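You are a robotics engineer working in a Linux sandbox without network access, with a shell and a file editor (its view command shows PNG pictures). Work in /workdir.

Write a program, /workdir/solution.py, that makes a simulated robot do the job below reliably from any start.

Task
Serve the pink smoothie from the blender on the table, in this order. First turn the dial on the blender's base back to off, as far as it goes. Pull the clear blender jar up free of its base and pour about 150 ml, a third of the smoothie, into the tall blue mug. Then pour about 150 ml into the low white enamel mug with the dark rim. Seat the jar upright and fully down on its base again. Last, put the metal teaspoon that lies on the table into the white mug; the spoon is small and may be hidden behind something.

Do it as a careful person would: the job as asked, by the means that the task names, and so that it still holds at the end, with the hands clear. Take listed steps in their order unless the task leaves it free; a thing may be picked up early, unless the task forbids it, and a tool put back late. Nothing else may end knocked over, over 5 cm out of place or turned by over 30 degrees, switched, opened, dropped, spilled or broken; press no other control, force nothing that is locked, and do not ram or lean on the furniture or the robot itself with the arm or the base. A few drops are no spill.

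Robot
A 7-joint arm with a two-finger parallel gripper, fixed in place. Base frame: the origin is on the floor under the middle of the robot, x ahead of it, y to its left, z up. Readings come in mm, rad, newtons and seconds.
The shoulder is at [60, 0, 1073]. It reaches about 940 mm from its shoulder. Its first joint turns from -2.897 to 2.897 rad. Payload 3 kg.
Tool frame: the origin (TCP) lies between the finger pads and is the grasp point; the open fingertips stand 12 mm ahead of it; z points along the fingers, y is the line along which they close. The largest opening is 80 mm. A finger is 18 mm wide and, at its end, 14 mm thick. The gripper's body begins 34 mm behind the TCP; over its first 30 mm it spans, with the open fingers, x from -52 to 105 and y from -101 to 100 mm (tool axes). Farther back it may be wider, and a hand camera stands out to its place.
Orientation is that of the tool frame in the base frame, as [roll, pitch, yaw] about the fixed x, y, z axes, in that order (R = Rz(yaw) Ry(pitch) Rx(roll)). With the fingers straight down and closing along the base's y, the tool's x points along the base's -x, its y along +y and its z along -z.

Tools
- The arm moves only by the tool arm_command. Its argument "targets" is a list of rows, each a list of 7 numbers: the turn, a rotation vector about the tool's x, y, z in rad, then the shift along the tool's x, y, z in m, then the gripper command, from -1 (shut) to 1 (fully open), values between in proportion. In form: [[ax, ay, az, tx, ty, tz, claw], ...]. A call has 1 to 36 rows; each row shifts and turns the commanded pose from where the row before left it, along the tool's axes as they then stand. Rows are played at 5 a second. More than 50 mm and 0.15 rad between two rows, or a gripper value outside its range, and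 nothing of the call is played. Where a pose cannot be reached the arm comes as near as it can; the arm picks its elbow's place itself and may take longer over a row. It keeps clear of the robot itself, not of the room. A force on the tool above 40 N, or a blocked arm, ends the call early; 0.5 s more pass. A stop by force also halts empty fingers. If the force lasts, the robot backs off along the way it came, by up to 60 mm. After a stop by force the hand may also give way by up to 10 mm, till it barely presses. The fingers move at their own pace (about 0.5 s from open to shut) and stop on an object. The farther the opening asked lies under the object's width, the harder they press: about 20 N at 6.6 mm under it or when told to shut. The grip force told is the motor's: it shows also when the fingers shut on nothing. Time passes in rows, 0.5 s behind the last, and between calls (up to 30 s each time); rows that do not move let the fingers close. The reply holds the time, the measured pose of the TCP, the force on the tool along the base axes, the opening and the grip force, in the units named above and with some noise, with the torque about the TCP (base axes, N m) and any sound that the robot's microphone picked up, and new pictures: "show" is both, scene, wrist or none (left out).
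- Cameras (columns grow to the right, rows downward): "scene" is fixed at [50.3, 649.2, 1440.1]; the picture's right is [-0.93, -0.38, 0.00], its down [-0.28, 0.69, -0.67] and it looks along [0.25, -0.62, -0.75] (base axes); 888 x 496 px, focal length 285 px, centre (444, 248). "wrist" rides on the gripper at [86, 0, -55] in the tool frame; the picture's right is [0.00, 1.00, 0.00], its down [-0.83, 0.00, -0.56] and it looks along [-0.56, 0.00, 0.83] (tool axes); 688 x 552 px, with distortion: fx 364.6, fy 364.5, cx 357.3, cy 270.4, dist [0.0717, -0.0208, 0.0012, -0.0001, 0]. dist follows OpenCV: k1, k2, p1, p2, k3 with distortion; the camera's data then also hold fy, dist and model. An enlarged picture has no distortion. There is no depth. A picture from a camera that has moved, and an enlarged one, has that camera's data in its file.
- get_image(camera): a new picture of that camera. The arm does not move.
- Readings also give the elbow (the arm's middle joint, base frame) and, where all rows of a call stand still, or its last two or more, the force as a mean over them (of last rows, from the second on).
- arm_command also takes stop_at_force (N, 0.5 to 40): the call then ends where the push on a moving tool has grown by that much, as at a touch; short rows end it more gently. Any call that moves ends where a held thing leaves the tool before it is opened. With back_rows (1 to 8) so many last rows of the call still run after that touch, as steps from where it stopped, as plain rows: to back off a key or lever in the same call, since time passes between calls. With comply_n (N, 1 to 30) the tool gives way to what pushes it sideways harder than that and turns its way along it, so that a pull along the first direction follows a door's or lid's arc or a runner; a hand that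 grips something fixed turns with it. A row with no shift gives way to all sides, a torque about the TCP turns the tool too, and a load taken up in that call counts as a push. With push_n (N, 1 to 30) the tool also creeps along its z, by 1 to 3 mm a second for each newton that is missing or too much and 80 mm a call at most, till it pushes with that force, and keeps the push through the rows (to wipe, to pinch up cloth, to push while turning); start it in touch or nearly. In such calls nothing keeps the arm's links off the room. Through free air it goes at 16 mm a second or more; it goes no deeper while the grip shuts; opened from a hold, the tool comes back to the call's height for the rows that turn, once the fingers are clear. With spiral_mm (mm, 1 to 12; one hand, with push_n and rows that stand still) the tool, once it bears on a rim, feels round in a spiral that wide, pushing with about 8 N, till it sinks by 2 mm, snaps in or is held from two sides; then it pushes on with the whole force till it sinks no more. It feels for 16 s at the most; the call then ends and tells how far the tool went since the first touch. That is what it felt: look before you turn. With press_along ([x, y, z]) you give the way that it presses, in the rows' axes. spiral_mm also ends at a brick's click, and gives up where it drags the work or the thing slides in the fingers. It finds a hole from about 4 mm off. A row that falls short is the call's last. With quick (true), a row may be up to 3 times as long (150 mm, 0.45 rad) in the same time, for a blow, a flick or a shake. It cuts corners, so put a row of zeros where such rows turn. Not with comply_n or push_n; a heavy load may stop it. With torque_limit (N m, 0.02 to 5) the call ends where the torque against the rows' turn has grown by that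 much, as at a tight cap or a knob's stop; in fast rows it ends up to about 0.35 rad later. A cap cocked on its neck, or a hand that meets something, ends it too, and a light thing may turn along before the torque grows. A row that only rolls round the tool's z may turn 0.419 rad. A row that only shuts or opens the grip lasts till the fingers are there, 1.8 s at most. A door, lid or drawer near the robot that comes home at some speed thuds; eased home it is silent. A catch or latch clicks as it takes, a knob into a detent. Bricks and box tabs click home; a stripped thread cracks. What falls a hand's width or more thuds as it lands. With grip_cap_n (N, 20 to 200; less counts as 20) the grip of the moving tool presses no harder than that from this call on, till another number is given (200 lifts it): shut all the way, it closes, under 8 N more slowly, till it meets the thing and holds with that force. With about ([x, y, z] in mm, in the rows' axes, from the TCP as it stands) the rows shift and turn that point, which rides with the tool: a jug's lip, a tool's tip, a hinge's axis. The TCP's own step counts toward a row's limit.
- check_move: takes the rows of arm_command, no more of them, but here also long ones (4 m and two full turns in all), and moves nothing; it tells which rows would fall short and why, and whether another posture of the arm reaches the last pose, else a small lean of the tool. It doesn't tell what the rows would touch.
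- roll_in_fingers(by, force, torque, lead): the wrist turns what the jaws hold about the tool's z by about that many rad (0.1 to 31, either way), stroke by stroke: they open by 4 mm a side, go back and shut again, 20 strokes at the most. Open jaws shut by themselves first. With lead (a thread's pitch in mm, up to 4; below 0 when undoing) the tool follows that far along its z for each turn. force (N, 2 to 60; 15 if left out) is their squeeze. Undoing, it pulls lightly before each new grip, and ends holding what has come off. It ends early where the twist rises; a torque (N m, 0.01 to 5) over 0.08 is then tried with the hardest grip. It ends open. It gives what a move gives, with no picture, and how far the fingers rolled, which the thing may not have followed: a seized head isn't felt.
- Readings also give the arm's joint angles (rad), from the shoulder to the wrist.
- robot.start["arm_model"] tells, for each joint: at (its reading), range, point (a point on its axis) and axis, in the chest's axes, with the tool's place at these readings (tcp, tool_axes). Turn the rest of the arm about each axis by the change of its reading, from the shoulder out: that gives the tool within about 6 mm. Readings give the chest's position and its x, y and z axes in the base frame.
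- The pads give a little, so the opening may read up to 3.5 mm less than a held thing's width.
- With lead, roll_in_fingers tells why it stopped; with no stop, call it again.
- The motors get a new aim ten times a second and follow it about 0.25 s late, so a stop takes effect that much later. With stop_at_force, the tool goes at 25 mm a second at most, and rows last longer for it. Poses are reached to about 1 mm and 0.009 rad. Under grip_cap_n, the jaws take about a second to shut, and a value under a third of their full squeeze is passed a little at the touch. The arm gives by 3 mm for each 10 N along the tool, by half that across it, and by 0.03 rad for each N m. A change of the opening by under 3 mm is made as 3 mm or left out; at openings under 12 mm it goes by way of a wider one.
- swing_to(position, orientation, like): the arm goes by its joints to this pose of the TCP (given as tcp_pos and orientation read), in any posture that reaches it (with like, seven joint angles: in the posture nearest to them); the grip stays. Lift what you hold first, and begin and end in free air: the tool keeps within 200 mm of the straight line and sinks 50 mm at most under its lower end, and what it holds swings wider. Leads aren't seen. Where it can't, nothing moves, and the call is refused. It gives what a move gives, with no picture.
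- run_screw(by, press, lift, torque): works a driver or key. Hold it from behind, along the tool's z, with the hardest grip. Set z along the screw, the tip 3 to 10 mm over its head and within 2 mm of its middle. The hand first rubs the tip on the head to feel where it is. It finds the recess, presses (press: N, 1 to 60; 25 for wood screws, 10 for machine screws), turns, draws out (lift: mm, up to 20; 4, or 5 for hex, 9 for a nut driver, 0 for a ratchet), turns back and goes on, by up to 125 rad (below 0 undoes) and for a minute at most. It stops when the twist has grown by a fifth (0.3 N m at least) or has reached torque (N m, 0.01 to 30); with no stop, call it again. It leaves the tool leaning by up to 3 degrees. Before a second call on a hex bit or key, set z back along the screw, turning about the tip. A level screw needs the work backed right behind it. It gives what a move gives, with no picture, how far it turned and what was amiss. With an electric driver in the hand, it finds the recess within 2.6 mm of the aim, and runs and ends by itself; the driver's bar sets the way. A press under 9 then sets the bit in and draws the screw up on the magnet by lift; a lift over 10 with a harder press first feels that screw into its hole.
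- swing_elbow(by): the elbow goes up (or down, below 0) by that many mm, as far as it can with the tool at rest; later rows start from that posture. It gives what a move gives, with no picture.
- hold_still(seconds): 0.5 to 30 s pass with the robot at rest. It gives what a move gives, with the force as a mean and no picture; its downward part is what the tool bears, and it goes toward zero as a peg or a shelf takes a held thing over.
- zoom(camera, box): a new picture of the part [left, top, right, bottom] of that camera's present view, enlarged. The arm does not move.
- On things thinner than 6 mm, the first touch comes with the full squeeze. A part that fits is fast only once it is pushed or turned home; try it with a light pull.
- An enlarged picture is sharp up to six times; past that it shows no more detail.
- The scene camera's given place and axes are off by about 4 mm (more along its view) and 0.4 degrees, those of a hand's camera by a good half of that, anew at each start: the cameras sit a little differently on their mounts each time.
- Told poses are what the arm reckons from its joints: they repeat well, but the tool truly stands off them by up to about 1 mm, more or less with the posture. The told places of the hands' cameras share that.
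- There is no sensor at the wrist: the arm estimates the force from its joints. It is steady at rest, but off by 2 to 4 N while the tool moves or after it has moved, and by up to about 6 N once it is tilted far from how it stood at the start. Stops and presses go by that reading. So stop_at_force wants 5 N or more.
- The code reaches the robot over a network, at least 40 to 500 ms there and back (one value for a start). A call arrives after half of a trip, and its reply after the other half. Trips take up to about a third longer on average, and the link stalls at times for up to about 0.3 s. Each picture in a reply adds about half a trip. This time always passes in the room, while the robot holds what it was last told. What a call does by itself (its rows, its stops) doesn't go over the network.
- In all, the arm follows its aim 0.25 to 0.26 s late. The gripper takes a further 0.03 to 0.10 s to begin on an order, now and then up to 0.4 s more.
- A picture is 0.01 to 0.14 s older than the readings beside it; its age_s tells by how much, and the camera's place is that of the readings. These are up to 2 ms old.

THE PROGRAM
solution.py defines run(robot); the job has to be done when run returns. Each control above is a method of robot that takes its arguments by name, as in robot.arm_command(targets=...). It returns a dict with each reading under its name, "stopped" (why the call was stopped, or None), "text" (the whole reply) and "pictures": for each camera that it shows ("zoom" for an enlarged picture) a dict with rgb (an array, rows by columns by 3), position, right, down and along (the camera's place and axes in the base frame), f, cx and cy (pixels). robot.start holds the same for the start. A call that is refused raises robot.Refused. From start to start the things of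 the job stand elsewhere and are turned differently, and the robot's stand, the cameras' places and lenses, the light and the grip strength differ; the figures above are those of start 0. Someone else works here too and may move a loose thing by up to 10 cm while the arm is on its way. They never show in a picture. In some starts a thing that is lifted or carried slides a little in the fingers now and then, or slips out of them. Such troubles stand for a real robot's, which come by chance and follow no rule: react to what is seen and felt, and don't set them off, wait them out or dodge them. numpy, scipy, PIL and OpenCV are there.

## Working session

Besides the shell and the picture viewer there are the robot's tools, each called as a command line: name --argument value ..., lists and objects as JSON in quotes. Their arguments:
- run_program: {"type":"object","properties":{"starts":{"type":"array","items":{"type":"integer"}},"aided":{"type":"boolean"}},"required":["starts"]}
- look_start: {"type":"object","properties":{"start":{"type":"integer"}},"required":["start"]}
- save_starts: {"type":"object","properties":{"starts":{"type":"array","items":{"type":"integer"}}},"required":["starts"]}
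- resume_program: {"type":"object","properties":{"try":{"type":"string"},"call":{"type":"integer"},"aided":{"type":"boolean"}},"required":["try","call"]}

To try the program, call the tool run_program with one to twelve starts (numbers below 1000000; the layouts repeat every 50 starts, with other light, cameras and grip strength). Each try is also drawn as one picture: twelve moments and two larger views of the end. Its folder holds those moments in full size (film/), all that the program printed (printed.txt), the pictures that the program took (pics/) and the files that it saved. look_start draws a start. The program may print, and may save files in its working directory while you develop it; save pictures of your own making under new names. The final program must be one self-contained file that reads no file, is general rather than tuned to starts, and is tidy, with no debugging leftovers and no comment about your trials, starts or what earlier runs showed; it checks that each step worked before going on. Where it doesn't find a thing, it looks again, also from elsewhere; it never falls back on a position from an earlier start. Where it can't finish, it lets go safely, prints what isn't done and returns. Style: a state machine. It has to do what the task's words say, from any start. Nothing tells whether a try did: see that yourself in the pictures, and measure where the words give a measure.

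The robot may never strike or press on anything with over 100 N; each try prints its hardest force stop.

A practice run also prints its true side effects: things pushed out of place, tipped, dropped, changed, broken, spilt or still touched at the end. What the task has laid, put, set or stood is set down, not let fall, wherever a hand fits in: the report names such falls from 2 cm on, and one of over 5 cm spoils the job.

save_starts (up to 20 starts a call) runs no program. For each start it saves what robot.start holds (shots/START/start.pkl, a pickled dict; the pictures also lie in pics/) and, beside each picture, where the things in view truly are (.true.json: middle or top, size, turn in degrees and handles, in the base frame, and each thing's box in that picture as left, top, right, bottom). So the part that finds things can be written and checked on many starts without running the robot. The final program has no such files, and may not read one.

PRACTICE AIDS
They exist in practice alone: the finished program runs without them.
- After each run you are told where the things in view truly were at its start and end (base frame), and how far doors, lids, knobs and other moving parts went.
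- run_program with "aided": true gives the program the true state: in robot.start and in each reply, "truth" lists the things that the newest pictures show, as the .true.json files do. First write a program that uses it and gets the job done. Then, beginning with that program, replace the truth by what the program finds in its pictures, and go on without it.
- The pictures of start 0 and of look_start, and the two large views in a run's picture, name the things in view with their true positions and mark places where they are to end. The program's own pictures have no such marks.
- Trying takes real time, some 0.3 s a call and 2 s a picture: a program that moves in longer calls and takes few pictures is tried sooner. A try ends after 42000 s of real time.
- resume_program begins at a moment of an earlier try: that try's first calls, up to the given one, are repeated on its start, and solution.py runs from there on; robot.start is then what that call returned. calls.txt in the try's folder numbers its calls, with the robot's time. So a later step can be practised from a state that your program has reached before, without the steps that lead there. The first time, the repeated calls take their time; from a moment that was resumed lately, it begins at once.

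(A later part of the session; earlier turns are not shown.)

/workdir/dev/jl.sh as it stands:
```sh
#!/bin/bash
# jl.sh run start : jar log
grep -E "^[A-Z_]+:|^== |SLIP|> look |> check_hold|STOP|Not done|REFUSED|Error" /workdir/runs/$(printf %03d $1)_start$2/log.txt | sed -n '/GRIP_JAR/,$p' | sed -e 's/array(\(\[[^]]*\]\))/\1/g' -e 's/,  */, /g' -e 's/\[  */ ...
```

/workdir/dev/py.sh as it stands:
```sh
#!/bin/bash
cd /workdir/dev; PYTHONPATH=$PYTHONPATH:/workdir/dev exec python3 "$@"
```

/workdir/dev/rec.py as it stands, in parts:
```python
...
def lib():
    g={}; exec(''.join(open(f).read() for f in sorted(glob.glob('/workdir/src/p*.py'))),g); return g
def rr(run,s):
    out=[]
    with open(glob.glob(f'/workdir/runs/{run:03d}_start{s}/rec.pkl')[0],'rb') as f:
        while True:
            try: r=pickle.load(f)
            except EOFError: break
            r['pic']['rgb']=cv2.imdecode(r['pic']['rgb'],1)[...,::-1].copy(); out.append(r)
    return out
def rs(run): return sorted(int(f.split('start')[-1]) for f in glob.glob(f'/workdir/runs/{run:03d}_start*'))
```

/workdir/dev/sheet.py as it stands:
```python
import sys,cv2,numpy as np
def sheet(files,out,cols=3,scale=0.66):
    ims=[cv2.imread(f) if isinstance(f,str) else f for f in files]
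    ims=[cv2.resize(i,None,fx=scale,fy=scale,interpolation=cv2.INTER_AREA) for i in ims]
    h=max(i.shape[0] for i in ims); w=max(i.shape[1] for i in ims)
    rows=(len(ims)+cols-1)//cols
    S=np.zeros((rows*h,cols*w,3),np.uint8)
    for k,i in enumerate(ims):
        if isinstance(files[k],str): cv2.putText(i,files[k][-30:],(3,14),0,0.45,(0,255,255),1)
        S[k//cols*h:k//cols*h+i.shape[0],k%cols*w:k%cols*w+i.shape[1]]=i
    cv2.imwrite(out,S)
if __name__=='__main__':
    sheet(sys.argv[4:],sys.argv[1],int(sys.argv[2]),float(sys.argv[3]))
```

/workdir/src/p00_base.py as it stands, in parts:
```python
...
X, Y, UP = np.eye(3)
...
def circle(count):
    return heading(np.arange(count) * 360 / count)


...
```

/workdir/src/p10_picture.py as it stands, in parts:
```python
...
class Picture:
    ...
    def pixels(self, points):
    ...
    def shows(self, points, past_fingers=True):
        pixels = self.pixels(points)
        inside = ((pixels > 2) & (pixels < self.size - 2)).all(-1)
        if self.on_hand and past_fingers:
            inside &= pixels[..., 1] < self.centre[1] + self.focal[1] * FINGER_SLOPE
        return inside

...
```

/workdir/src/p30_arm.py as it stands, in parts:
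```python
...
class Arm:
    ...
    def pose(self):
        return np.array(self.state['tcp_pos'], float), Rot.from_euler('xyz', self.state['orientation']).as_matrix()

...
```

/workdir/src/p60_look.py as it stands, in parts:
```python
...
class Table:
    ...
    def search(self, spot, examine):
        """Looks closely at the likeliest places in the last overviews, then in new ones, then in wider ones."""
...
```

run_program --starts '[807,858,756,661,562,913,964,615]' --aided true

```text
start 807: the program ran to its end; ended at 141 s after 76 calls; force stops 0; side effects: blender jar is still touched; picture: runs/025_start807/film.png
truly, at the start (base frame, mm): blender dial middle [413.0, -452.0, 821.0], turned to 60.0 degrees (shut 0.0, open 60.0); blender jar middle [498.0, -426.0, 1006.0], turned -82.0 degrees; tall mug middle [246.0, -484.0, 823.0], turned -9.0 degrees; enamel mug middle [781.0, -258.0, 800.0], turned -41.0 degrees; coffee spoon middle [438.0, -213.0, 767.0], turned -173.0 degrees; cordless blender middle [500.0, -440.0, 838.0], turned -82.0 degrees
truly, at the end (base frame, mm): blender dial middle [413.0, -452.0, 821.0], turned to 60.0 degrees (shut 0.0, open 60.0); blender jar middle [294.0, -354.0, 961.0], turned -56.0 degrees; tall mug middle [246.0, -484.0, 823.0], turned -9.0 degrees; enamel mug middle [781.0, -258.0, 800.0], turned -41.0 degrees; blender seat top [500.0, -440.0, 895.0], turned -82.0 degrees; coffee spoon middle [438.0, -213.0, 767.0], turned -173.0 degrees; cordless blender middle [500.0, -440.0, 838.0], turned -82.0 degrees; casserole lid middle [15.0, -485.0, 919.0], turned -90.0 degrees; clear wrap middle [100.0, -286.0, 763.0], its own corners [[0.0, -204.0, 760.0], [-18.0, -337.0, 761.0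], [199.0, -369.0, 760.0], [218.0, -234.0, 762.0]], 97% lying open; clear bag middle [425.0, -615.0, 808.0]; napkin ring middle [425.0, -589.0, 777.0], turned -90.0 degrees; glass casserole middle [15.0, -485.0, 828.0], turned -90.0 degrees; napkin ring middle [425.0, -641.0, 777.0], turned -90.0 degrees; lid middle [515.0, -715.0, 988.0], turned -40.0 degrees; clear food tub middle [322.0, -703.0, 820.0], turned -90.0 degrees; ribbed baking dish middle [-5.0, -490.0, 799.0], turned -88.0 degrees
truly, parts that move: blender dial turns from 0 (shut) to 60 (open) degrees: 60 at the start, 60 to 60 on the way, 60 at the end

start 858: the program ran to its end; ended at 115 s after 74 calls; force stops 0; side effects: blender jar is still touched; picture: runs/025_start858/film.png
truly, at the start (base frame, mm): blender dial middle [502.0, 363.0, 821.0], turned to 60.0 degrees (shut 0.0, open 60.0); blender jar middle [476.0, 448.0, 1006.0], turned 8.0 degrees; tall mug middle [294.0, 266.0, 823.0], turned 114.0 degrees; enamel mug middle [329.0, 714.0, 800.0], turned -97.0 degrees; coffee spoon middle [249.0, 436.0, 767.0], turned -68.0 degrees; casserole lid middle [535.0, -35.0, 919.0], turned 0.0 degrees; glass casserole middle [535.0, -35.0, 828.0], turned 0.0 degrees; clear wrap middle [336.0, 50.0, 763.0], its own corners [[254.0, -50.0, 760.0], [387.0, -68.0, 761.0], [419.0, 149.0, 760.0], [284.0, 168.0, 762.0]], 97% lying open; ribbed baking dish middle [540.0, -55.0, 799.0], turned 2.0 degrees
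truly, at the end (base frame, mm): blender dial middle [502.0, 363.0, 821.0], turned to 60.0 degrees (shut 0.0, open 60.0); blender jar middle [201.0, 352.0, 961.0], turned 18.0 degrees; tall mug middle [294.0, 266.0, 823.0], turned 114.0 degrees; enamel mug middle [329.0, 714.0, 800.0], turned -97.0 degrees; blender seat top [490.0, 450.0, 895.0], turned 8.0 degrees; coffee spoon middle [249.0, 436.0, 767.0], turned -68.0 degrees; cordless blender middle [490.0, 450.0, 838.0], turned 8.0 degrees
truly, parts that move: blender dial turns from 0 (shut) to 60 (open) degrees: 60 at the start, 60 to 60 on the way, 60 at the end

start 756: the program ran to its end; ended at 135 s after 72 calls; force stops 0; side effects: blender jar is still touched; picture: runs/025_start756/film.png
truly, at the start (base frame, mm): blender dial middle [502.0, 363.0, 821.0], turned to 60.0 degrees (shut 0.0, open 60.0); blender jar middle [476.0, 448.0, 1006.0], turned 8.0 degrees; tall mug middle [283.0, 237.0, 823.0], turned 174.0 degrees; enamel mug middle [301.0, 703.0, 800.0], turned 96.0 degrees; coffee spoon middle [277.0, 520.0, 767.0], turned -37.0 degrees; casserole lid middle [535.0, -35.0, 919.0], turned 0.0 degrees; glass casserole middle [535.0, -35.0, 828.0], turned 0.0 degrees; small pot lid middle [785.0, 125.0, 893.0], turned 0.0 degrees; ribbed baking dish middle [540.0, -55.0, 799.0], turned 2.0 degrees; clear wrap middle [336.0, 50.0, 763.0], its own corners [[254.0, -50.0, 760.0], [387.0, -68.0, 761.0], [419.0, 149.0, 760.0], [284.0, 168.0, 762.0]], 97% lying open; lid middle [765.0, 465.0, 988.0], turned 50.0 degrees; cordless blender middle [490.0, 450.0, 838.0], turned 8.0 degrees; clear bag middle [665.0, 375.0, 808.0]; clear food tub middle [753.0, 272.0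, 820.0], turned 0.0 degrees; red cap middle [872.0, 250.0, 935.0], turned 0.0 degrees
truly, at the end (base frame, mm): blender dial middle [502.0, 363.0, 821.0], turned to 60.0 degrees (shut 0.0, open 60.0); blender jar middle [204.0, 337.0, 961.0], turned 19.0 degrees; tall mug middle [283.0, 237.0, 823.0], turned 174.0 degrees; enamel mug middle [301.0, 703.0, 800.0], turned 96.0 degrees; blender seat top [490.0, 450.0, 895.0], turned 8.0 degrees; coffee spoon middle [277.0, 520.0, 767.0], turned -37.0 degrees; cordless blender middle [490.0, 450.0, 838.0], turned 8.0 degrees; clear wrap middle [336.0, 50.0, 763.0], its own corners [[254.0, -50.0, 760.0], [387.0, -68.0, 761.0], [419.0, 149.0, 760.0], [284.0, 168.0, 762.0]], 97% lying open
truly, parts that move: blender dial turns from 0 (shut) to 60 (open) degrees: 60 at the start, 60 to 60 on the way, 60 at the end

start 661: the program ran to its end; ended at 124 s after 70 calls; force stops 0; side effects: blender jar is still touched; picture: runs/025_start661/film.png
truly, at the start (base frame, mm): blender dial middle [413.0, -502.0, 821.0], turned to 60.0 degrees (shut 0.0, open 60.0); blender jar middle [498.0, -476.0, 1006.0], turned -82.0 degrees; tall mug middle [299.0, -341.0, 823.0], turned 170.0 degrees; enamel mug middle [679.0, -317.0, 800.0], turned -49.0 degrees; blender seat top [500.0, -490.0, 895.0], turned -82.0 degrees; coffee spoon middle [421.0, -261.0, 767.0], turned -178.0 degrees; casserole lid middle [15.0, -535.0, 919.0], turned -90.0 degrees; glass casserole middle [15.0, -535.0, 828.0], turned -90.0 degrees; ribbed baking dish middle [-5.0, -540.0, 799.0], turned -88.0 degrees; small pot lid middle [175.0, -785.0, 893.0], turned -90.0 degrees; slotted wooden block middle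 [-30.0, -732.0, 852.0], turned -91.0 degrees; clear wrap middle [100.0, -336.0, 763.0], its own corners [[0.0, -254.0, 760.0], [-18.0, -387.0, 761.0], [199.0, -419.0, 760.0], [218.0, -284.0, 762.0]], 97% lying open; steel pot middle [175.0, -785.0, 817.0], turned -90.0 degrees
truly, at the end (base frame, mm): blender dial middle [413.0, -502.0, 821.0], turned to 60.0 degrees (shut 0.0, open 60.0); blender jar middle [364.0, -210.0, 960.0], turned -45.0 degrees; tall mug middle [299.0, -341.0, 823.0], turned 170.0 degrees; enamel mug middle [679.0, -317.0, 800.0], turned -49.0 degrees; blender seat top [500.0, -490.0, 895.0], turned -82.0 degrees; coffee spoon middle [421.0, -261.0, 767.0], turned -178.0 degrees; cordless blender middle [500.0, -490.0, 838.0], turned -82.0 degrees; clear wrap middle [100.0, -336.0, 763.0], its own corners [[0.0, -254.0, 760.0], [-18.0, -387.0, 761.0], [199.0, -419.0, 760.0], [218.0, -284.0, 762.0]], 97% lying open
truly, parts that move: blender dial turns from 0 (shut) to 60 (open) degrees: 60 at the start, 60 to 60 on the way, 60 at the end

start 562: the simulator could not run this start; take another

start 913: the program ran to its end; ended at 64 s after 42 calls; force stops 0; side effects: napkin ring tipped; spilled 362 ml or g; napkin ring was pushed out of place; napkin ring was pushed out of place; clear bag was pushed out of place; something was spilt; picture: runs/025_start913/film.png
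truly, at the start (base frame, mm): blender dial middle [413.0, -452.0, 821.0], turned to 60.0 degrees (shut 0.0, open 60.0); blender jar middle [498.0, -426.0, 1006.0], turned -82.0 degrees; tall mug middle [301.0, -433.0, 823.0], turned 87.0 degrees; enamel mug middle [783.0, -232.0, 800.0], turned 3.0 degrees; coffee spoon middle [468.0, -214.0, 767.0], turned 113.0 degrees; casserole lid middle [15.0, -485.0, 919.0], turned -90.0 degrees; cordless blender middle [500.0, -440.0, 838.0], turned -82.0 degrees; clear wrap middle [100.0, -286.0, 763.0], its own corners [[0.0, -204.0, 760.0], [-18.0, -337.0, 761.0], [199.0, -369.0, 760.0], [218.0, -234.0, 762.0]], 97% lying open; glass casserole middle [15.0, -485.0, 828.0], turned -90.0 degrees
truly, at the end (base frame, mm): blender dial middle [413.0, -452.0, 821.0], turned to 60.0 degrees (shut 0.0, open 60.0); blender jar middle [458.0, -618.0, 855.0], turned 158.0 degrees; tall mug middle [301.0, -433.0, 823.0], turned 87.0 degrees; enamel mug middle [783.0, -232.0, 800.0], turned 3.0 degrees; coffee spoon middle [468.0, -214.0, 767.0], turned 113.0 degrees; cordless blender middle [500.0, -440.0, 838.0], turned -82.0 degrees; white cap middle [715.0, -635.0, 1029.0], turned -70.0 degrees; lid middle [515.0, -715.0, 988.0], turned -40.0 degrees; gallon jug middle [727.0, -630.0, 891.0], turned -70.0 degrees; blender lid middle [710.0, -435.0, 777.0], turned -90.0 degrees; vinegar bottle middle [515.0, -715.0, 876.0], turned -40.0 degrees; clear bag middle [374.0, -659.0, 786.0]; red cap middle [465.0, -800.0, 935.0], turned -74.0 degrees
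truly, parts that move: blender dial turns from 0 (shut) to 60 (open) degrees: 60 at the start, 60 to 60 on the way, 60 at the end

start 964: the simulator could not run this start; take another

start 615: the program ran to its end; ended at 130 s after 74 calls; force stops 0; side effects: blender jar is still touched; picture: runs/025_start615/film.png
truly, at the start (base frame, mm): blender dial middle [502.0, 363.0, 821.0], turned to 60.0 degrees (shut 0.0, open 60.0); blender jar middle [476.0, 448.0, 1006.0], turned 8.0 degrees; tall mug middle [285.0, 261.0, 823.0], turned 5.0 degrees; enamel mug middle [346.0, 662.0, 800.0], turned 90.0 degrees; coffee spoon middle [384.0, 256.0, 767.0], turned -98.0 degrees; casserole lid middle [535.0, -35.0, 919.0], turned 0.0 degrees; glass casserole middle [535.0, -35.0, 828.0], turned 0.0 degrees
truly, at the end (base frame, mm): blender dial middle [502.0, 363.0, 821.0], turned to 60.0 degrees (shut 0.0, open 60.0); blender jar middle [206.0, 390.0, 962.0], turned -4.0 degrees; tall mug middle [285.0, 261.0, 823.0], turned 5.0 degrees; enamel mug middle [346.0, 662.0, 800.0], turned 90.0 degrees; blender seat top [490.0, 450.0, 895.0], turned 8.0 degrees; coffee spoon middle [384.0, 256.0, 767.0], turned -98.0 degrees; blender paddle middle [182.0, 471.0, 925.0], turned to 0.0 degrees (shut 0.0, open 360.0); cordless blender middle [490.0, 450.0, 838.0], turned 8.0 degrees
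truly, parts that move: blender dial turns from 0 (shut) to 60 (open) degrees: 60 at the start, 60 to 60 on the way, 60 at the end; blender paddle turns from 0 (shut) to 360 (open) degrees: 0 at the start, 0 to 0 on the way, 0 at the end
```

```bash
cd /workdir; for s in 807 858 756 661 615 913; do echo "--- $s"; dev/jl.sh 25 $s 170 | head -30; tail -2 runs/025_start$s/log.txt | cut -c1-200; done
```

```text
--- 807
== GRIP_JAR 33.7    > look ([248.1, -0.2, -0.2, -1.5, -0. ], {[498.0, -426.0, 1006.0], yaw: -82.0, tilt: 0
   > look ([247.5, 0. , -0. , -1.5, 0.4], {[498.0, -426.0, 1006.0], yaw: -82.0, tilt: 0
== LIFT_JAR 60.3    > SLIP 4 22 15.1 {[478.0, -467.0, 1023.0], yaw: -81.0, tilt: 26
LIFT_JAR: the held thing left the tool
== SEAT_JAR 69.4    > check_hold (False, [139. , -8.9, 1.6, 10.9, 2. , -0.1], [470.2, -555. , 183. , -112.4, 3.4], {[478.0, -467.0, 1023.0], yaw: -81.0, tilt: 26
  #42 arm_command t73.4 real274 cpu0.4 rows3 p[514.5 -386.4 1085.8] F[1.9 3.4 1.9] w15.1 STOP stopped in row 2: the force on the tool changed by as much as was asked; the
  #43 arm_command t75.2 real280 cpu0.0 rows8 p[512.6 -376.5 1081.4] F[3.1 5.6 4.2] w15.1 STOP stopped in row 4: the force on the tool changed by as much as was asked; the
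   > look ([249.8, 22.4, 2.3, -4.5, 2.7], {[476.0, -461.0, 1022.0], yaw: -78.0, tilt: 22
== LIFT_JAR 75.2   #46 arm_command t80.8 real298 cpu0.0 rows11 p[512.5 -375.5 1102.9] F[3.8 4.3 1. ] w0.0 STOP stopped in row 4: the held thing left the tool; the command
LIFT_JAR: stopped in row 4: the held thing left the tool; the commanded pose is now the measured one
== SEAT_JAR 80.8 == RELEASE_JAR 88.3    > look ([251.8, 12.1, -2.5, -1. , 6.3], {[494.0, -441.0, 1018.0], yaw: -78.0, tilt: 13
== GRIP_JAR 93.0    > look ([251.3, 12.6, -2.3, -0.5, 9.5], {[494.0, -441.0, 1018.0], yaw: -78.0, tilt: 13
   > look ([250.5, 12.5, -2.5, -1.9, 9.4], {[494.0, -441.0, 1018.0], yaw: -78.0, tilt: 13
== LIFT_JAR 118.3    > check_hold (True, [125.1, -1.4, -0.3, -2.3, -0. , -0. ], [450.5, -568.9, 199.1, -109.8, 21.9], {[486.0, -453.0, 1086.0], yaw: -79.0, tilt: 22
== POUR 124.3    > check_hold (True, [125. , -0.1, -1.6, -2.6, 0.3, -0.3], [283.2, -485.2, 109.3, -119.3, 59. ], {[350.0, -359.0, 981.0], yaw: -72.0, tilt: 60
   > check_hold (True, [124.9, -0.3, -1.5, -2.8, 0.3, -0.3], [235.4, -468.3, 96. , -120. , 66.5], {[299.0, -347.0, 959.0], yaw: -66.0, tilt: 67
   > check_hold (True, [125.1, -0.9, -0.6, -2.5, 0. , -0.2], [235.6, -470.7, 104.6, -119.6, 72.8], {[296.0, -353.0, 958.0], yaw: -58.0, tilt: 73
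    if t - s._t0 > LIMIT: raise TimeoutError(real time guard)
TimeoutError: real time guard
                          ^^^^^^^^^^^^^^^^^^^^^^^^^^^^^^^^^^^^^
TimeoutError: real time guard
--- 858
== GRIP_JAR 29.0    > look ([337.5, -0.3, -0.1, -1.8, -0.5], {[476.0, 448.0, 1006.0], yaw: 8.0, tilt: 0
   > look ([337.2, -0. , -0. , -2.3, -0.5], {[476.0, 448.0, 1006.0], yaw: 8.0, tilt: 0
== LIFT_JAR 53.3    > SLIP 4 30 21.1 {[517.0, 427.0, 1023.0], yaw: 11.0, tilt: 29
LIFT_JAR: the held thing left the tool
== SEAT_JAR 60.2 == RELEASE_JAR 66.3    > look ([337.2, -0.6, 0.1, 0.3, -2.8], {[477.0, 446.0, 1006.0], yaw: 7.0, tilt: 0
== GRIP_JAR 70.4    > look ([336.9, -0.1, -0.1, -1. , -3. ], {[477.0, 446.0, 1006.0], yaw: 7.0, tilt: 0
   > look ([336.9, -0. , -0. , -0.4, -2.9], {[477.0, 446.0, 1006.0], yaw: 7.0, tilt: 0
== LIFT_JAR 90.8    > check_hold (True, [125.8, -0.8, -1.4, 0.3, -0. , 0.1], [624. , 388.6, 198.4, -23.4, 20.3], {[511.0, 432.0, 1085.0], yaw: 10.0, tilt: 20
== POUR 97.5    > check_hold (True, [126.4, -1.1, -0.2, 0.2, 0.4, -0.2], [321.9, 300.6, 110.1, -47.5, 58.8], {[223.0, 402.0, 982.0], yaw: 2.0, tilt: 60
   > check_hold (True, [126. , 0.2, -1.9, -0.5, 0.4, -0.2], [291.1, 257.2, 94.3, -49. , 66.3], {[195.0, 357.0, 958.0], yaw: 8.0, tilt: 66
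   > check_hold (True, [126.1, -0.4, -1.3, -0.3, 0.3, -0.3], [290.5, 258.5, 105.5, -49.2, 73.2], {[198.0, 354.0, 959.0], yaw: 16.0, tilt: 73
   > check_hold (True, [126. , -0.3, -1.4, -0.4, 0.3, -0.3], [292.3, 257.8, 110. , -48.4, 74.5], {[201.0, 353.0, 961.0], yaw: 18.0, tilt: 74
    if t - s._t0 > LIMIT: raise TimeoutError(real time guard)
TimeoutError: real time guard
                          ^^^^^^^^^^^^^^^^^^^^^^^^^^^^^^^^^^^^^
TimeoutError: real time guard
--- 756
== GRIP_JAR 34.6    > look ([337.8, -0. , -0.2, 1.8, -2.8], {[476.0, 448.0, 1006.0], yaw: 8.0, tilt: 0
   > look ([337.9, 0.1, -0.2, 1.4, -2.5], {[476.0, 448.0, 1006.0], yaw: 8.0, tilt: 0
== LIFT_JAR 64.4    > SLIP 4 15 20.9 {[518.0, 428.0, 1023.0], yaw: 9.0, tilt: 26
LIFT_JAR: the held thing left the tool
== SEAT_JAR 71.6 == RELEASE_JAR 78.6    > look ([336.6, 1.8, 0.6, 1.6, -1.3], {[475.0, 449.0, 1009.0], yaw: 7.0, tilt: 3
== GRIP_JAR 83.2    > look ([337.1, 0.4, 0.1, 2.8, -2.2], {[475.0, 449.0, 1009.0], yaw: 7.0, tilt: 3
   > look ([337.1, 0.3, 0.1, 3. , -2.2], {[475.0, 449.0, 1009.0], yaw: 7.0, tilt: 3
== LIFT_JAR 109.2    > check_hold (True, [124.9, -3.7, 1.2, -0.5, -0.2, -0. ], [623.2, 393.1, 199.3, -23. , 21.8], {[511.0, 433.0, 1086.0], yaw: 9.0, tilt: 23
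== POUR 117.2    > check_hold (True, [123.9, -2.7, -0.3, -1. , 0.3, -0.2], [322.4, 285. , 109.2, -47.9, 59.5], {[226.0, 385.0, 978.0], yaw: 1.0, tilt: 61
   > check_hold (True, [124.7, -2. , -0.4, -1. , -0.2, 0.1], [293.5, 243.6, 94.3, -48. , 65.7], {[198.0, 340.0, 957.0], yaw: 8.0, tilt: 67
   > check_hold (True, [125. , -0.3, -1.6, -1.3, -0.3, -0.1], [294.1, 242.2, 102.8, -48.4, 72.7], {[202.0, 337.0, 957.0], yaw: 16.0, tilt: 74
    if t - s._t0 > LIMIT: raise TimeoutError(real time guard)
TimeoutError: real time guard
                          ^^^^^^^^^^^^^^^^^^^^^^^^^^^^^^^^^^^^^
TimeoutError: real time guard
--- 661
== GRIP_JAR 29.8    > look ([247.5, 0. , -0. , -1.7, -2. ], {[498.0, -476.0, 1006.0], yaw: -82.0, tilt: 0
   > look ([247.9, 0. , -0. , -0.5, -1.6], {[498.0, -476.0, 1006.0], yaw: -82.0, tilt: 0
== LIFT_JAR 54.1    > SLIP 4 5 20.9 {[480.0, -513.0, 1022.0], yaw: -80.0, tilt: 23
LIFT_JAR: the held thing left the tool
== SEAT_JAR 61.3 == RELEASE_JAR 67.7    > look ([247.6, 1.9, -0.2, 0.5, 2.5], {[498.0, -475.0, 1009.0], yaw: -82.0, tilt: 3
== GRIP_JAR 72.3    > look ([248. , -0.1, -0.2, 0.5, -0.3], {[498.0, -475.0, 1009.0], yaw: -82.0, tilt: 3
   > look ([247.9, 0.1, -0.2, 0.2, -0.1], {[498.0, -475.0, 1009.0], yaw: -82.0, tilt: 3
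== LIFT_JAR 95.2    > check_hold (True, [124.1, -3.7, 0.9, -0.2, 0.2, 0. ], [447.2, -621.6, 197.3, -112.2, 23.1], {[485.0, -508.0, 1085.0], yaw: -80.0, tilt: 25
== POUR 102.5    > check_hold (True, [124.2, -2.6, 0.1, -0.3, -0. , -0.3], [371.4, -340.3, 107.1, -112. , 58.8], {[417.0, -210.0, 977.0], yaw: -62.0, tilt: 61
   > check_hold (True, [123.8, -1.8, -1.3, -1.2, 0.5, -0.4], [320. , -331.2, 94.4, -112. , 66. ], {[366.0, -204.0, 956.0], yaw: -56.0, tilt: 68
   > check_hold (True, [124. , -1.4, -1.4, -0.7, -0.2, -0.3], [320.4, -333.1, 101.9, -113.1, 72.4], {[364.0, -210.0, 956.0], yaw: -48.0, tilt: 74
   > check_hold (True, [124.1, -1.8, -0.8, -0.7, -0.2, -0. ], [320.7, -331.2, 110.5, -112. , 74.4], {[364.0, -210.0, 960.0], yaw: -45.0, tilt: 76
    if t - s._t0 > LIMIT: raise TimeoutError(real time guard)
TimeoutError: real time guard
                          ^^^^^^^^^^^^^^^^^^^^^^^^^^^^^^^^^^^^^
TimeoutError: real time guard
--- 615
== GRIP_JAR 34.5    > look ([337.5, -0. , -0. , -2. , 0.2], {[476.0, 448.0, 1006.0], yaw: 8.0, tilt: 0
   > look ([337.3, -0. , 0. , -0.9, -0.5], {[476.0, 448.0, 1006.0], yaw: 8.0, tilt: 0
== LIFT_JAR 57.7    > SLIP 4 0 15.9 {[511.0, 433.0, 1022.0], yaw: 10.0, tilt: 21
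LIFT_JAR: the held thing left the tool
== SEAT_JAR 65.5    > check_hold (True, [125.2, -1.5, -2. , -0.2, -0.4, 0. ], [624.3, 392.2, 135. , -22.5, 20.9], {[511.0, 433.0, 1022.0], yaw: 10.0, tilt: 21
   > look ([336.8, 0.5, 0.4, 1.7, -0.4], {[477.0, 449.0, 1007.0], yaw: 8.0, tilt: 1
== RELEASE_JAR 72.8    > look ([337.8, -0.3, -0.1, -0.5, 2.2], {[475.0, 450.0, 1006.0], yaw: 8.0, tilt: 0
== GRIP_JAR 79.2    > look ([337.5, -0.3, -0. , -1.1, 1.9], {[475.0, 450.0, 1006.0], yaw: 8.0, tilt: 0
   > look ([336.5, 0.4, -0. , 3.6, -1.8], {[475.0, 450.0, 1006.0], yaw: 8.0, tilt: 0
== LIFT_JAR 102.7    > check_hold (True, [127.2, -1.5, -1.1, -0.4, 0.3, -0.4], [621.9, 388.4, 208.8, -23.7, 15.6], {[516.0, 429.0, 1093.0], yaw: 8.0, tilt: 16
== POUR 110.0    > check_hold (True, [125.8, 0.3, -3.5, -0.6, 0.1, -0.3], [304.9, 301.5, 110.7, -67.6, 60.8], {[248.0, 430.0, 981.0], yaw: -19.0, tilt: 60
   > check_hold (True, [125.8, 0.2, -3.4, -0.8, 0. , -0.3], [261.9, 270.4, 96.1, -69.2, 65.6], {[207.0, 398.0, 960.0], yaw: -15.0, tilt: 65
   > check_hold (True, [125.5, -0.5, -3.3, -0.3, -0.4, -0.3], [262.5, 270.9, 104.9, -68.8, 73. ], {[209.0, 393.0, 958.0], yaw: -6.0, tilt: 72
   > check_hold (True, [125.7, 0.6, -4.2, 1. , 0.5, -0.4], [264.3, 270.7, 108.4, -69.3, 74.2], {[209.0, 392.0, 961.0], yaw: -5.0, tilt: 74
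    if t - s._t0 > LIMIT: raise TimeoutError(real time guard)
TimeoutError: real time guard
                          ^^^^^^^^^^^^^^^^^^^^^^^^^^^^^^^^^^^^^
TimeoutError: real time guard
--- 913
== GRIP_JAR 28.1    > look ([247.7, -0.2, 0. , -1. , 1.6], {[498.0, -426.0, 1006.0], yaw: -82.0, tilt: 0
   > look ([247.9, -0. , -0. , -1.2, -0.7], {[498.0, -426.0, 1006.0], yaw: -82.0, tilt: 0
== LIFT_JAR 53.4    > SLIP 4 45 0.0 {[462.0, -628.0, 857.0], yaw: 176.0, tilt: 72
LIFT_JAR: the held thing left the tool
== SEAT_JAR 62.5     if t - s._t0 > LIMIT: raise TimeoutError(real time guard)
TimeoutError: real time guard
                          ^^^^^^^^^^^^^^^^^^^^^^^^^^^^^^^^^^^^^
TimeoutError: real time guard
```

```bash
cd /workdir; python3 - <<'E'
import re,glob
rows=[]
for f in sorted(glob.glob('runs/02[0-5]_start*/log.txt')):
    st=''
    for l in open(f):
        if l.startswith('=='): st=l.split()[1]
        m=re.search(r"> look \(array\(\[(.*?)\]\).*?'centre': \[(.*?)\].*'tilt': (\d+)",l)
        if m and st in('SEAT_JAR','RELEASE_JAR'):
            v=[float(x) for x in m.group(1).split(',')]; c=[float(x) for x in m.group(2).split(',')]
            rows.append((st,int(m.group(3)),c[2],round((v[1]**2+v[2]**2)**.5,1),v[1],v[2],f.split('/')[1]))
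for st in('SEAT_JAR','RELEASE_JAR'):
    print(st)
    import collections
    d=collections.defaultdict(list)
    for r in rows:
        if r[0]==st: d[(r[1],r[2])].append(r[3])
    for k in sorted(d): print('  ',k,sorted(d[k]))
E
```

```text
SEAT_JAR
   (0, 1006.0) [0.1, 0.5, 0.5, 0.9]
   (0, 1007.0) [1.4, 2.2]
   (1, 1007.0) [0.1, 0.3, 0.3, 0.5, 0.5, 0.6, 0.6, 0.7, 0.7, 0.8, 0.8, 0.9, 0.9, 0.9, 0.9, 1.0, 1.0, 1.0, 1.1, 1.1, 1.2, 1.4, 1.6, 1.7, 1.9, 2.0, 2.1]
   (1, 1008.0) [0.7, 0.9, 1.0, 1.2, 1.3, 1.5, 1.8, 1.8, 2.0]
   (11, 1016.0) [11.2]
   (11, 1018.0) [12.1]
   (12, 1017.0) [11.2, 11.6, 11.8, 12.0, 12.2, 12.2]
   (15, 1019.0) [16.1]
   (22, 1022.0) [22.1, 22.5]
RELEASE_JAR
   (0, 1006.0) [0.0, 0.0, 0.0, 0.0, 0.0, 0.0, 0.0, 0.0, 0.0, 0.0, 0.0, 0.1, 0.1, 0.1, 0.1, 0.1, 0.1, 0.1, 0.1, 0.1, 0.1, 0.1, 0.1, 0.2, 0.2, 0.2, 0.2, 0.2, 0.2, 0.2, 0.2, 0.3, 0.3, 0.3, 0.3, 0.3, 0.4, 0.4, 0.5, 0.5, 0.6, 0.6, 0.6, 0.7, 0.8]
   (3, 1009.0) [1.9, 1.9]
   (13, 1018.0) [12.4, 12.5]
```

```bash
cd /workdir; dev/py.sh show.py 25 2 0.9 756:look 2>&1 | tail -3; cat dev/show.py dev/rec.py; grep -n "look\|SLIP\|^==" runs/025_start756/log.txt | cut -c1-140 | tail -22
```

```text
# show.py run cols scale start:n,n,n ...
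from rec import *
import sys
run,cols,sc=int(sys.argv[1]),int(sys.argv[2]),float(sys.argv[3]); ims=[]
for a in sys.argv[4:]:
    s,ns=a.split(':'); R=rr(run,s)
    for n in ns.split(','):
        ims+=[lab(r['pic'],f"{s}#{r['n']}") for r in R if (n.isdigit() and r['n']==int(n)) or n in r['who']]
sheet(ims,'../tmp/a.jpg',cols,sc)
import pickle,cv2,numpy as np,glob
from sheet import sheet
def recs(s,run='016'): return pickle.load(open(f'/workdir/keep/{run}_{s}.pkl','rb'))
def nums(run): return sorted(int(f.split('_')[-1][:-4]) for f in glob.glob(f'/workdir/keep/{run}_*.pkl'))
def lab(p,t):
    im=p['rgb'][:,:,::-1].copy(); cv2.putText(im,t,(5,30),0,1,(0,255,255),2); return im
def lib():
    g={}; exec(''.join(open(f).read() for f in sorted(glob.glob('/workdir/src/p*.py'))),g); return g
def rr(run,s):
    out=[]
    with open(glob.glob(f'/workdir/runs/{run:03d}_start{s}/rec.pkl')[0],'rb') as f:
        while True:
            try: r=pickle.load(f)
            except EOFError: break
            r['pic']['rgb']=cv2.imdecode(r['pic']['rgb'],1)[...,::-1].copy(); out.append(r)
    return out
def rs(run): return sorted(int(f.split('start')[-1]) for f in glob.glob(f'/workdir/runs/{run:03d}_start*'))
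46:   > look (array([337.8,  -0. ,  -0.2,   1.8,  -2.8]), {'centre': [476.0, 448.0, 1006.0], 'yaw': 8.0, 'tilt': 0, 'handles': [[394.0, 489.
49:  #34 zoom t-1.0 real146 cpu0.0 look<g<grip
50:   > look (array([337.9,   0.1,  -0.2,   1.4,  -2.5]), {'centre': [476.0, 448.0, 1006.0], 'yaw': 8.0, 'tilt': 0, 'handles': [[394.0, 489.
53:== LIFT_JAR 64.4
59:   > SLIP 4 15 20.9 {'centre': [518.0, 428.0, 1023.0], 'yaw': 9.0, 'tilt': 26, 'handles': [[451.0, 463.0, 1077.0]]}
61:== SEAT_JAR 71.6
64:== RELEASE_JAR 78.6
67:  #46 zoom t-1.0 real208 cpu0.0 look<g<release
68:   > look (array([336.6,   1.8,   0.6,   1.6,  -1.3]), {'centre': [475.0, 449.0, 1009.0], 'yaw': 7.0, 'tilt': 3, 'handles': [[395.0, 490.
69:== GRIP_JAR 83.2
72:  #49 get_image t-1.0 real220 cpu0.0 look_at_mug<g<find_mug
73:  #50 zoom t-1.0 real223 cpu0.2 look_at_mug<g<find_mug
75:   > look_at_mug (True, 'blue', array([301.5, 234.8, 760. ]), array([302. , 234.4, 760. ]), np.float64(175.0), array([-0.4, -0.5,  0. ]))
78:  #53 get_image t-1.0 real236 cpu0.0 look_at_mug<g<find_mug
79:  #54 zoom t-1.0 real238 cpu0.1 look_at_mug<g<find_mug
81:   > look_at_mug (True, 'white', array([302.9, 688.5, 760. ]), array([304. , 688.2, 760. ]), np.float64(97.0), array([1.3, 1.1, 0. ]))
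85:  #56 zoom t-1.0 real248 cpu0.0 look<g<grip
86:   > look (array([337.1,   0.4,   0.1,   2.8,  -2.2]), {'centre': [475.0, 449.0, 1009.0], 'yaw': 7.0, 'tilt': 3, 'handles': [[395.0, 490.
89:  #59 zoom t-1.0 real262 cpu0.0 look<g<grip
90:   > look (array([337.1,   0.3,   0.1,   3. ,  -2.2]), {'centre': [475.0, 449.0, 1009.0], 'yaw': 7.0, 'tilt': 3, 'handles': [[395.0, 490.
93:== LIFT_JAR 109.2
98:== POUR 117.2
```

```bash
cd /workdir; sed -n '/RELEASE_JAR/,$p' runs/025_start615/log.txt | cut -c1-200 | grep -v swing_to | head -50; dev/py.sh - <<'E'
from rec import *
for s in (615,858,756):
  for r in rr(25,s):
    if 'check_hold' in r['who'] or 'look' in r['who']:
        print(s,r['n'],r['state'],r['who'][1:3],'lean %.1f'%np.degrees(np.arcsin(r['pose'][1][2,2])),r['pose'][0].round(1))
E
```

```text
== RELEASE_JAR 72.8
  #44 arm_command t76.0 real198 cpu0.6 rows2 p[ 394.6  489.9 1018.7] F[ 3.3 -1.2  0.3] w43.8
  #45 arm_command t79.2 real203 cpu0.0 rows12 p[ 299.8  530.3 1079.3] F[ 4.1 -0.7 -1.4] w43.8
  #46 zoom t-1.0 real206 cpu0.0 look<g<release
   > look (array([337.8,  -0.3,  -0.1,  -0.5,   2.2]), {'centre': [475.0, 450.0, 1006.0], 'yaw': 8.0, 'tilt': 0, 'handles': [[394.0, 491.0, 1022.0]]})
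== GRIP_JAR 79.2
  #49 get_image t-1.0 real217 cpu0.0 look_at_mug<g<find_mug
  #50 zoom t-1.0 real219 cpu0.2 look_at_mug<g<find_mug
   > spot_mug [(1, np.float64(0.76))]
   > look_at_mug (True, 'blue', array([264.5, 261.1, 760. ]), array([266.7, 259.8, 760. ]), np.float64(5.0), array([1.1, 0.5, 0. ]))
  #53 get_image t-1.0 real229 cpu0.0 look_at_mug<g<find_mug
  #54 zoom t-1.0 real231 cpu0.1 look_at_mug<g<find_mug
   > spot_mug [(0, np.float64(0.89))]
   > look_at_mug (True, 'white', array([346. , 647.1, 760. ]), array([346. , 647.2, 760. ]), np.float64(91.0), array([-0. ,  1.2,  0. ]))
   > pour_room ('blue', np.float64(45.058688413997174), '')
   > pour_room ('white', np.float64(45.058690484612384), '')
  #56 zoom t-1.0 real239 cpu0.0 look<g<grip
   > look (array([337.5,  -0.3,  -0. ,  -1.1,   1.9]), {'centre': [475.0, 450.0, 1006.0], 'yaw': 8.0, 'tilt': 0, 'handles': [[394.0, 491.0, 1022.0]]})
  #57 arm_command t96.5 real244 cpu0.3 rows5 p[ 351.1  508.7 1019.3] F[ 2.1 -0.6  1.8] w43.8
  #58 arm_command t99.1 real249 cpu0.0 rows2 p[ 394.   491.1 1019.1] F[1.9 1.1 2.6] w43.8
  #59 zoom t-1.0 real251 cpu0.0 look<g<grip
   > look (array([336.5,   0.4,  -0. ,   3.6,  -1.8]), {'centre': [475.0, 450.0, 1006.0], 'yaw': 8.0, 'tilt': 0, 'handles': [[394.0, 491.0, 1022.0]]})
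  #60 arm_command t101.3 real254 cpu0.6 rows1 p[ 398.9  488.5 1020. ] F[2.  0.6 1.3] w43.8
  #61 arm_command t102.7 real257 cpu0.0 rows2 p[ 398.7  488.8 1020.1] F[1.9 0.7 1.3] w15.9
== LIFT_JAR 102.7
  #62 arm_command t106.8 real270 cpu0.0 rows16 p[ 437.8  473.8 1062.2] F[-7.6  4.7 -7. ] w15.9
  #63 arm_command t110.0 real280 cpu0.0 rows12 p[ 441.8  468.1 1130.4] F[  2.7  -1.1 -11.3] w15.9
  #64 zoom t-1.0 real284 cpu0.0 check_hold<g<lift_jar
   > check_hold (np.True_, array([127.2,  -1.5,  -1.1,  -0.4,   0.3,  -0.4]), array([621.9, 388.4, 208.8, -23.7,  15.6]), {'centre': [516.0, 429.0, 1093.0], 'yaw': 8.0, 'tilt': 16, 'handles': [[442.0,
== POUR 110.0
   > pour_room ('blue', np.float64(52.48998398026322), array([  39.,   52.,   52.,   52.,   52.,   49.,   36.,   27.,   22.,   21.,   20.,   19.,   13.,    6.,  -12.,  -32.,  -47.,  -66.,  -82.,  -73.
        -54.,  -31.,  -23., -100., -100., -100., -100., -100.]))
  #65 arm_command t115.8 real385 cpu0.9 rows16 p[ 240.8  463.5 1066.6] F[-0.3 -0.4 -8.4] w15.9
  #66 zoom t-1.0 real393 cpu0.0 sight_mug<pour<pour
  #67 zoom t-1.0 real462 cpu0.2 check_hold<g<pour
   > check_hold (np.True_, array([125.8,   0.3,  -3.5,  -0.6,   0.1,  -0.3]), array([304.9, 301.5, 110.7, -67.6,  60.8]), {'centre': [248.0, 430.0, 981.0], 'yaw': -19.0, 'tilt': 60, 'handles': [[242.0
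  #68 arm_command t119.0 real560 cpu0.7 rows3 p[ 203.6  424.2 1048.5] F[ 2.7  0.5 -8.4] w15.9
  #69 zoom t-1.0 real610 cpu0.0 check_hold<g<tip
   > check_hold (np.True_, array([125.8,   0.2,  -3.4,  -0.8,   0. ,  -0.3]), array([261.9, 270.4,  96.1, -69.2,  65.6]), {'centre': [207.0, 398.0, 960.0], 'yaw': -15.0, 'tilt': 65, 'handles': [[204.0
  #70 arm_command t123.0 real1092 cpu0.7 rows10 p[ 209.4  408.5 1048.8] F[ 1.   2.6 -9.4] w15.9
  #71 zoom t-1.0 real1148 cpu0.0 check_hold<g<tip
   > check_hold (np.True_, array([125.5,  -0.5,  -3.3,  -0.3,  -0.4,  -0.3]), array([262.5, 270.9, 104.9, -68.8,  73. ]), {'centre': [209.0, 393.0, 958.0], 'yaw': -6.0, 'tilt': 72, 'handles': [[210.0,
  #72 arm_command t126.2 real1582 cpu0.7 rows6 p[ 210.8  405.2 1051.8] F[ 0.9  0.6 -8.5] w15.9
  #73 zoom t-1.0 real1632 cpu0.0 check_hold<g<tip
   > check_hold (np.True_, array([125.7,   0.6,  -4.2,   1. ,   0.5,  -0.4]), array([264.3, 270.7, 108.4, -69.3,  74.2]), {'centre': [209.0, 392.0, 961.0], 'yaw': -5.0, 'tilt': 74, 'handles': [[212.0,
  #74 arm_command t129.4 real2078 cpu0.7 rows6 p[ 207.8  403.7 1053.5] F[ 1.9  0.8 -7.6] w15.9
Traceback (most recent call last):
  File "solution.py", line 2036, in run
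    try: _run(Spy(robot))
         ~~~~^^^^^^^^^^^^
615 29 grip_jar ['look', 'g'] lean -0.0 [ 296.9  523.5 1080.1]
615 32 grip_jar ['look', 'g'] lean 23.8 [ 392.8  490.  1018.9]
615 40 seat_jar ['check_hold', 'g'] lean 30.0 [ 438.8  470.1 1064.6]
615 43 seat_jar ['look', 'g'] lean 29.8 [ 394.2  490.2 1019.7]
615 46 release_jar ['look', 'g'] lean 0.1 [ 299.8  530.3 1079.3]
615 56 grip_jar ['look', 'g'] lean -0.0 [ 298.5  527.5 1079.7]
615 59 grip_jar ['look', 'g'] lean 16.1 [ 394.   491.1 1019.1]
615 64 lift_jar ['check_hold', 'g'] lean 33.8 [ 441.8  468.1 1130.4]
615 67 pour ['check_hold', 'g'] lean -10.5 [ 240.8  463.5 1066.6]
615 69 pour ['check_hold', 'g'] lean -15.4 [ 203.6  424.2 1048.5]
615 71 pour ['check_hold', 'g'] lean -22.9 [ 209.4  408.5 1048.8]
615 73 pour ['check_hold', 'g'] lean -24.3 [ 210.8  405.2 1051.8]
858 31 grip_jar ['look', 'g'] lean -0.1 [ 299.6  528.4 1080.4]
858 34 grip_jar ['look', 'g'] lean 16.0 [ 392.8  488.3 1019.4]
858 46 release_jar ['look', 'g'] lean -0.0 [ 300.5  529.4 1080.7]
858 56 grip_jar ['look', 'g'] lean -0.0 [ 299.7  529.1 1080.1]
858 59 grip_jar ['look', 'g'] lean 24.0 [ 394.   487.2 1018.4]
858 64 lift_jar ['check_hold', 'g'] lean 31.2 [ 439.   467.8 1127.6]
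858 67 pour ['check_hold', 'g'] lean -7.2 [ 203.8  431.9 1066. ]
858 69 pour ['check_hold', 'g'] lean -14.7 [ 182.9  379.  1046.2]
858 71 pour ['check_hold', 'g'] lean -21.7 [ 193.6  368.4 1049.3]
858 73 pour ['check_hold', 'g'] lean -22.9 [ 197.1  365.1 1052.2]
756 31 grip_jar ['look', 'g'] lean -0.1 [ 299.   531.  1080.3]
756 34 grip_jar ['look', 'g'] lean 24.1 [ 395.8  488.  1017.9]
756 46 release_jar ['look', 'g'] lean -0.1 [ 297.   529.7 1080.4]
756 56 grip_jar ['look', 'g'] lean -0.1 [ 299.5  534.3 1080.3]
756 59 grip_jar ['look', 'g'] lean 15.8 [ 397.6  489.  1020.4]
756 64 lift_jar ['check_hold', 'g'] lean 30.8 [ 439.8  472.  1129.3]
756 67 pour ['check_hold', 'g'] lean -6.3 [ 206.1  418.  1062.1]
756 69 pour ['check_hold', 'g'] lean -12.9 [ 184.5  366.7 1044.1]
756 71 pour ['check_hold', 'g'] lean -20.1 [ 196.3  354.6 1047. ]
```

```bash
cd /workdir; cat > dev/v17.py <<'E'
from rec import *
import re
g=lib()
out=[]
for run in (20,22,24,25):
  for s in rs(run):
    try: R=[r for r in rr(run,s) if 'look' in r['who'][:2]]
    except Exception as e: continue
    L=[l for l in open(f'/workdir/runs/{run:03d}_start{s}/log.txt') if '> look (' in l]
    if len(L)!=len(R): print('skip',run,s,len(L),len(R)); continue
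    o=[]
    for r,l in zip(R,L):
        if r['state']!='grip_jar': continue
        v=np.array([float(x) for x in re.search(r"array\(\[(.*?)\]",l).group(1).split(',')])
        j=r['truth'].get('blender jar')
        if not j or j['tilt']>0: continue
        foot=np.r_[j['centre'][:2],760]+g['heading'](j['yaw'])*14.2
        est=r['blender']+np.r_[v[3:],0]
        e=(est-foot)@g['turn'](g['UP'],v[0])
        o.append('(%4.1f %4.1f w%4.1f)'%(e[0],e[1],g['wrap'](v[0]-j['yaw']+30)))
    print(run,s,' '.join(o))
E
dev/py.sh v17.py
```

```text
20 1 (-2.1 -0.4 w 0.0) ( 0.6 -1.3 w-0.6)
20 2 (-1.0 -0.7 w-0.5) ( 1.2 -0.0 w-0.2)
20 3 ( 1.9 -1.7 w-0.7) ( 1.9 -1.3 w-0.7)
20 4 (-1.0 -1.0 w-0.7) ( 1.5 -0.1 w-0.3)
20 5 (-2.4  0.6 w 0.0) (-1.0  0.8 w 0.2)
20 7 ( 0.6 -0.5 w-0.2) ( 1.2 -0.3 w-0.2)
20 11 ( 0.8  0.5 w 0.0) ( 1.0  1.0 w 0.2)
20 12 (-1.9  0.7 w 0.2) (-2.2  0.7 w-0.6)
20 13 (-1.8 -0.1 w-0.1) ( 0.9  0.2 w-0.1)
20 19 ( 1.1 -0.6 w-0.4) ( 1.0 -0.4 w-0.2)
20 22 (-0.8 -1.4 w-0.5) (-0.2 -1.5 w-0.7) ( 0.0 -1.1 w-0.8) (-0.1 -1.5 w-1.2) (-3.3 -0.5 w-0.9) (-1.5 -1.5 w-1.1)
20 200 ( 1.4 -1.5 w-0.4) ( 2.0 -0.9 w 0.0)
22 0 (-0.7 -1.2 w-0.5) (-0.5 -0.7 w-0.1)
22 9 ( 0.3 -1.1 w-0.5) ( 1.0 -0.5 w-0.1)
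22 13 (-1.3  0.4 w-0.1) ( 0.5  0.6 w 0.0)
22 15 (-1.9 -0.4 w 0.0) ( 6.0 -1.7 w-1.3)
22 16 (-1.6 -1.3 w-0.4) (-0.5 -0.9 w-0.7)
22 20 ( 1.7  0.7 w-0.4) ( 0.9  0.8 w-0.4)
22 23 ( 0.8 -1.4 w-0.3) ( 1.9 -1.1 w-0.2)
22 25 ( 0.7  0.4 w-0.2) ( 1.1  0.6 w-0.1)
22 27 ( 0.1 -0.1 w-0.3) ( 0.9  0.1 w-0.1)
22 28 ( 0.1  0.2 w-0.1) ( 0.4  0.3 w 0.0)
22 32 (-0.2  0.6 w-0.1) ( 0.4  1.0 w 0.1)
22 34 (-0.1 -0.6 w-0.4) ( 1.7 -0.1 w-0.1)
24 501 ( 4.5  0.7 w 1.3) ( 1.0 -2.1 w-1.1) (-1.3 -0.5 w-0.4) ( 5.6 -2.4 w-1.3)
24 552 ( 1.8 -0.2 w 0.1) ( 2.9  0.3 w-0.1) ( 1.8 -0.3 w-0.5) ( 3.6  0.2 w-0.2)
24 603 (-1.0 -2.1 w-0.3) ( 1.4 -1.7 w-0.5) (-0.3 -1.9 w-0.1) ( 3.5 -0.4 w 0.6)
24 654 (-0.6 -2.1 w-0.8) (-1.1 -1.6 w-0.8) ( 1.0 -1.2 w-1.0) ( 1.3 -1.1 w-1.2)
24 705 (-2.2 -0.3 w-0.1) (-0.6  0.0 w 0.1) (-1.1  0.1 w-0.4) (-0.9  0.3 w-0.2)
24 756 ( 1.4 -0.8 w-0.4) ( 0.7 -0.6 w-0.3) ( 1.1 -0.6 w-0.6) ( 1.9 -0.5 w-0.4)
skip 24 807 9 10
24 858 (-0.3 -1.6 w-0.2) (-0.8 -1.6 w-0.2) ( 0.3 -1.6 w-0.2) ( 4.1 -0.6 w 0.1)
24 1010 (-1.3 -0.5 w-0.2) ( 1.4  0.1 w 0.0)
24 1061 (-3.7 -1.4 w-0.3) ( 1.4 -1.0 w-0.1)
25 562 ( 1.1 -1.0 w-0.3) ( 2.1 -0.7 w-0.2) ( 1.3 -1.3 w-0.6) ( 2.0 -0.9 w-0.2)
25 615 (-1.6 -1.0 w-0.5) (-0.3 -1.2 w-0.7) ( 0.3 -0.5 w-0.5) ( 6.1 -2.0 w-1.5)
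25 661 ( 0.8 -1.5 w-0.5) ( 0.0 -0.5 w-0.1)
25 756 ( 1.4 -0.4 w-0.2) ( 1.0 -0.3 w-0.1)
25 807 (-0.8 -1.3 w 0.1) (-1.2 -1.5 w-0.5)
25 858 (-0.4 -1.8 w-0.5) (-0.8 -2.0 w-0.8) (-0.5 -2.2 w-0.1) ( 0.0 -1.9 w-0.1)
25 913 (-0.6 -0.8 w-0.3) ( 1.6 -0.2 w-0.1)
25 964 ( 1.4 -1.5 w-0.4) ( 0.5 -1.3 w-0.3)
```

```bash
cd /workdir; cat > dev/v18.py <<'E'
from rec import *
import sys
g=lib(); P=g['Picture']; UP=g['UP']
def overlay(pic,pose,im,col):
    feet,axes=pose[0][None],pose[1][None]
    pts,al=g['jar_outline'](np.einsum('ni,nij->nj',pic.eye-feet,axes))
    pts=np.vstack([pts[0],g['jar_marks']()])@axes[0].T+feet
    for p,ok in zip(pic.pixels(pts),pic.shows(pts)):
        if ok: cv2.circle(im,(int(p[0]),int(p[1])),2,col,-1)
ims=[]
for run,s,ns in ((25,615,(56,59)),(22,15,None)):
    R=[r for r in rr(run,s) if 'look' in r['who'][:2] and r['state']=='grip_jar'][-2:]
    pics=[P(r['pic'],mount_error=r['mount']) for r in R]
    base=R[0]['blender']+UP*135; j=R[0]['truth']['blender jar']
    foot=np.r_[j['centre'][:2],895]+g['heading'](j['yaw'])*14.2
    tv=np.r_[j['yaw']-30,0,0,(foot-base)[:2]]
    rng=np.random.default_rng(0)
    for k in range(3):
        v,q=g['sight_on_base'](pics,base,(j['yaw']-30.3,0,0,0,0),(6,.3,.3,3,3),rng); print(s,v.round(1),round(q,3),'true',tv.round(1))
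    for p in pics:
        v1,q=g['sight_on_base']([p],base,(j['yaw']-30.3,0,0,0,0),(6,.3,.3,3,3),rng); print('   single',v1.round(1),round(q,3))
        im=p.rgb[...,::-1].astype(np.uint8).copy()
        overlay(p,g['jar_on_base'](base,tv),im,(0,255,0)); overlay(p,g['jar_on_base'](base,v),im,(0,0,255)); ims.append(im)
sheet(ims,'../tmp/a.jpg',2,1)
E
dev/py.sh v18.py
```

```text
615 [-22.3   0.1  -0.    0.5   1.7] 0.446 true [-22.    0.    0.   -1.2   2.5]
615 [-22.4  -0.   -0.    2.3   0.8] 0.447 true [-22.    0.    0.   -1.2   2.5]
615 [-22.3   0.1  -0.    0.4   1.8] 0.448 true [-22.    0.    0.   -1.2   2.5]
   single [-22.4  -0.4  -0.   -0.9   2. ] 0.559
   single [-23.8   0.3   0.3   3.8  -0.8] 0.544
15 [-23.3   0.    0.1   0.7  -3.8] 0.523 true [-22.    0.    0.   -4.4   0.2]
15 [-23.3   0.2   0.1   0.4  -3.7] 0.527 true [-22.    0.    0.   -4.4   0.2]
15 [-23.3   0.1   0.2   0.6  -3.6] 0.527 true [-22.    0.    0.   -4.4   0.2]
   single [-22.1  -0.4  -0.1  -6.1   0.6] 0.48
   single [-23.6   0.1   0.3   0.9  -3.3] 0.725
```

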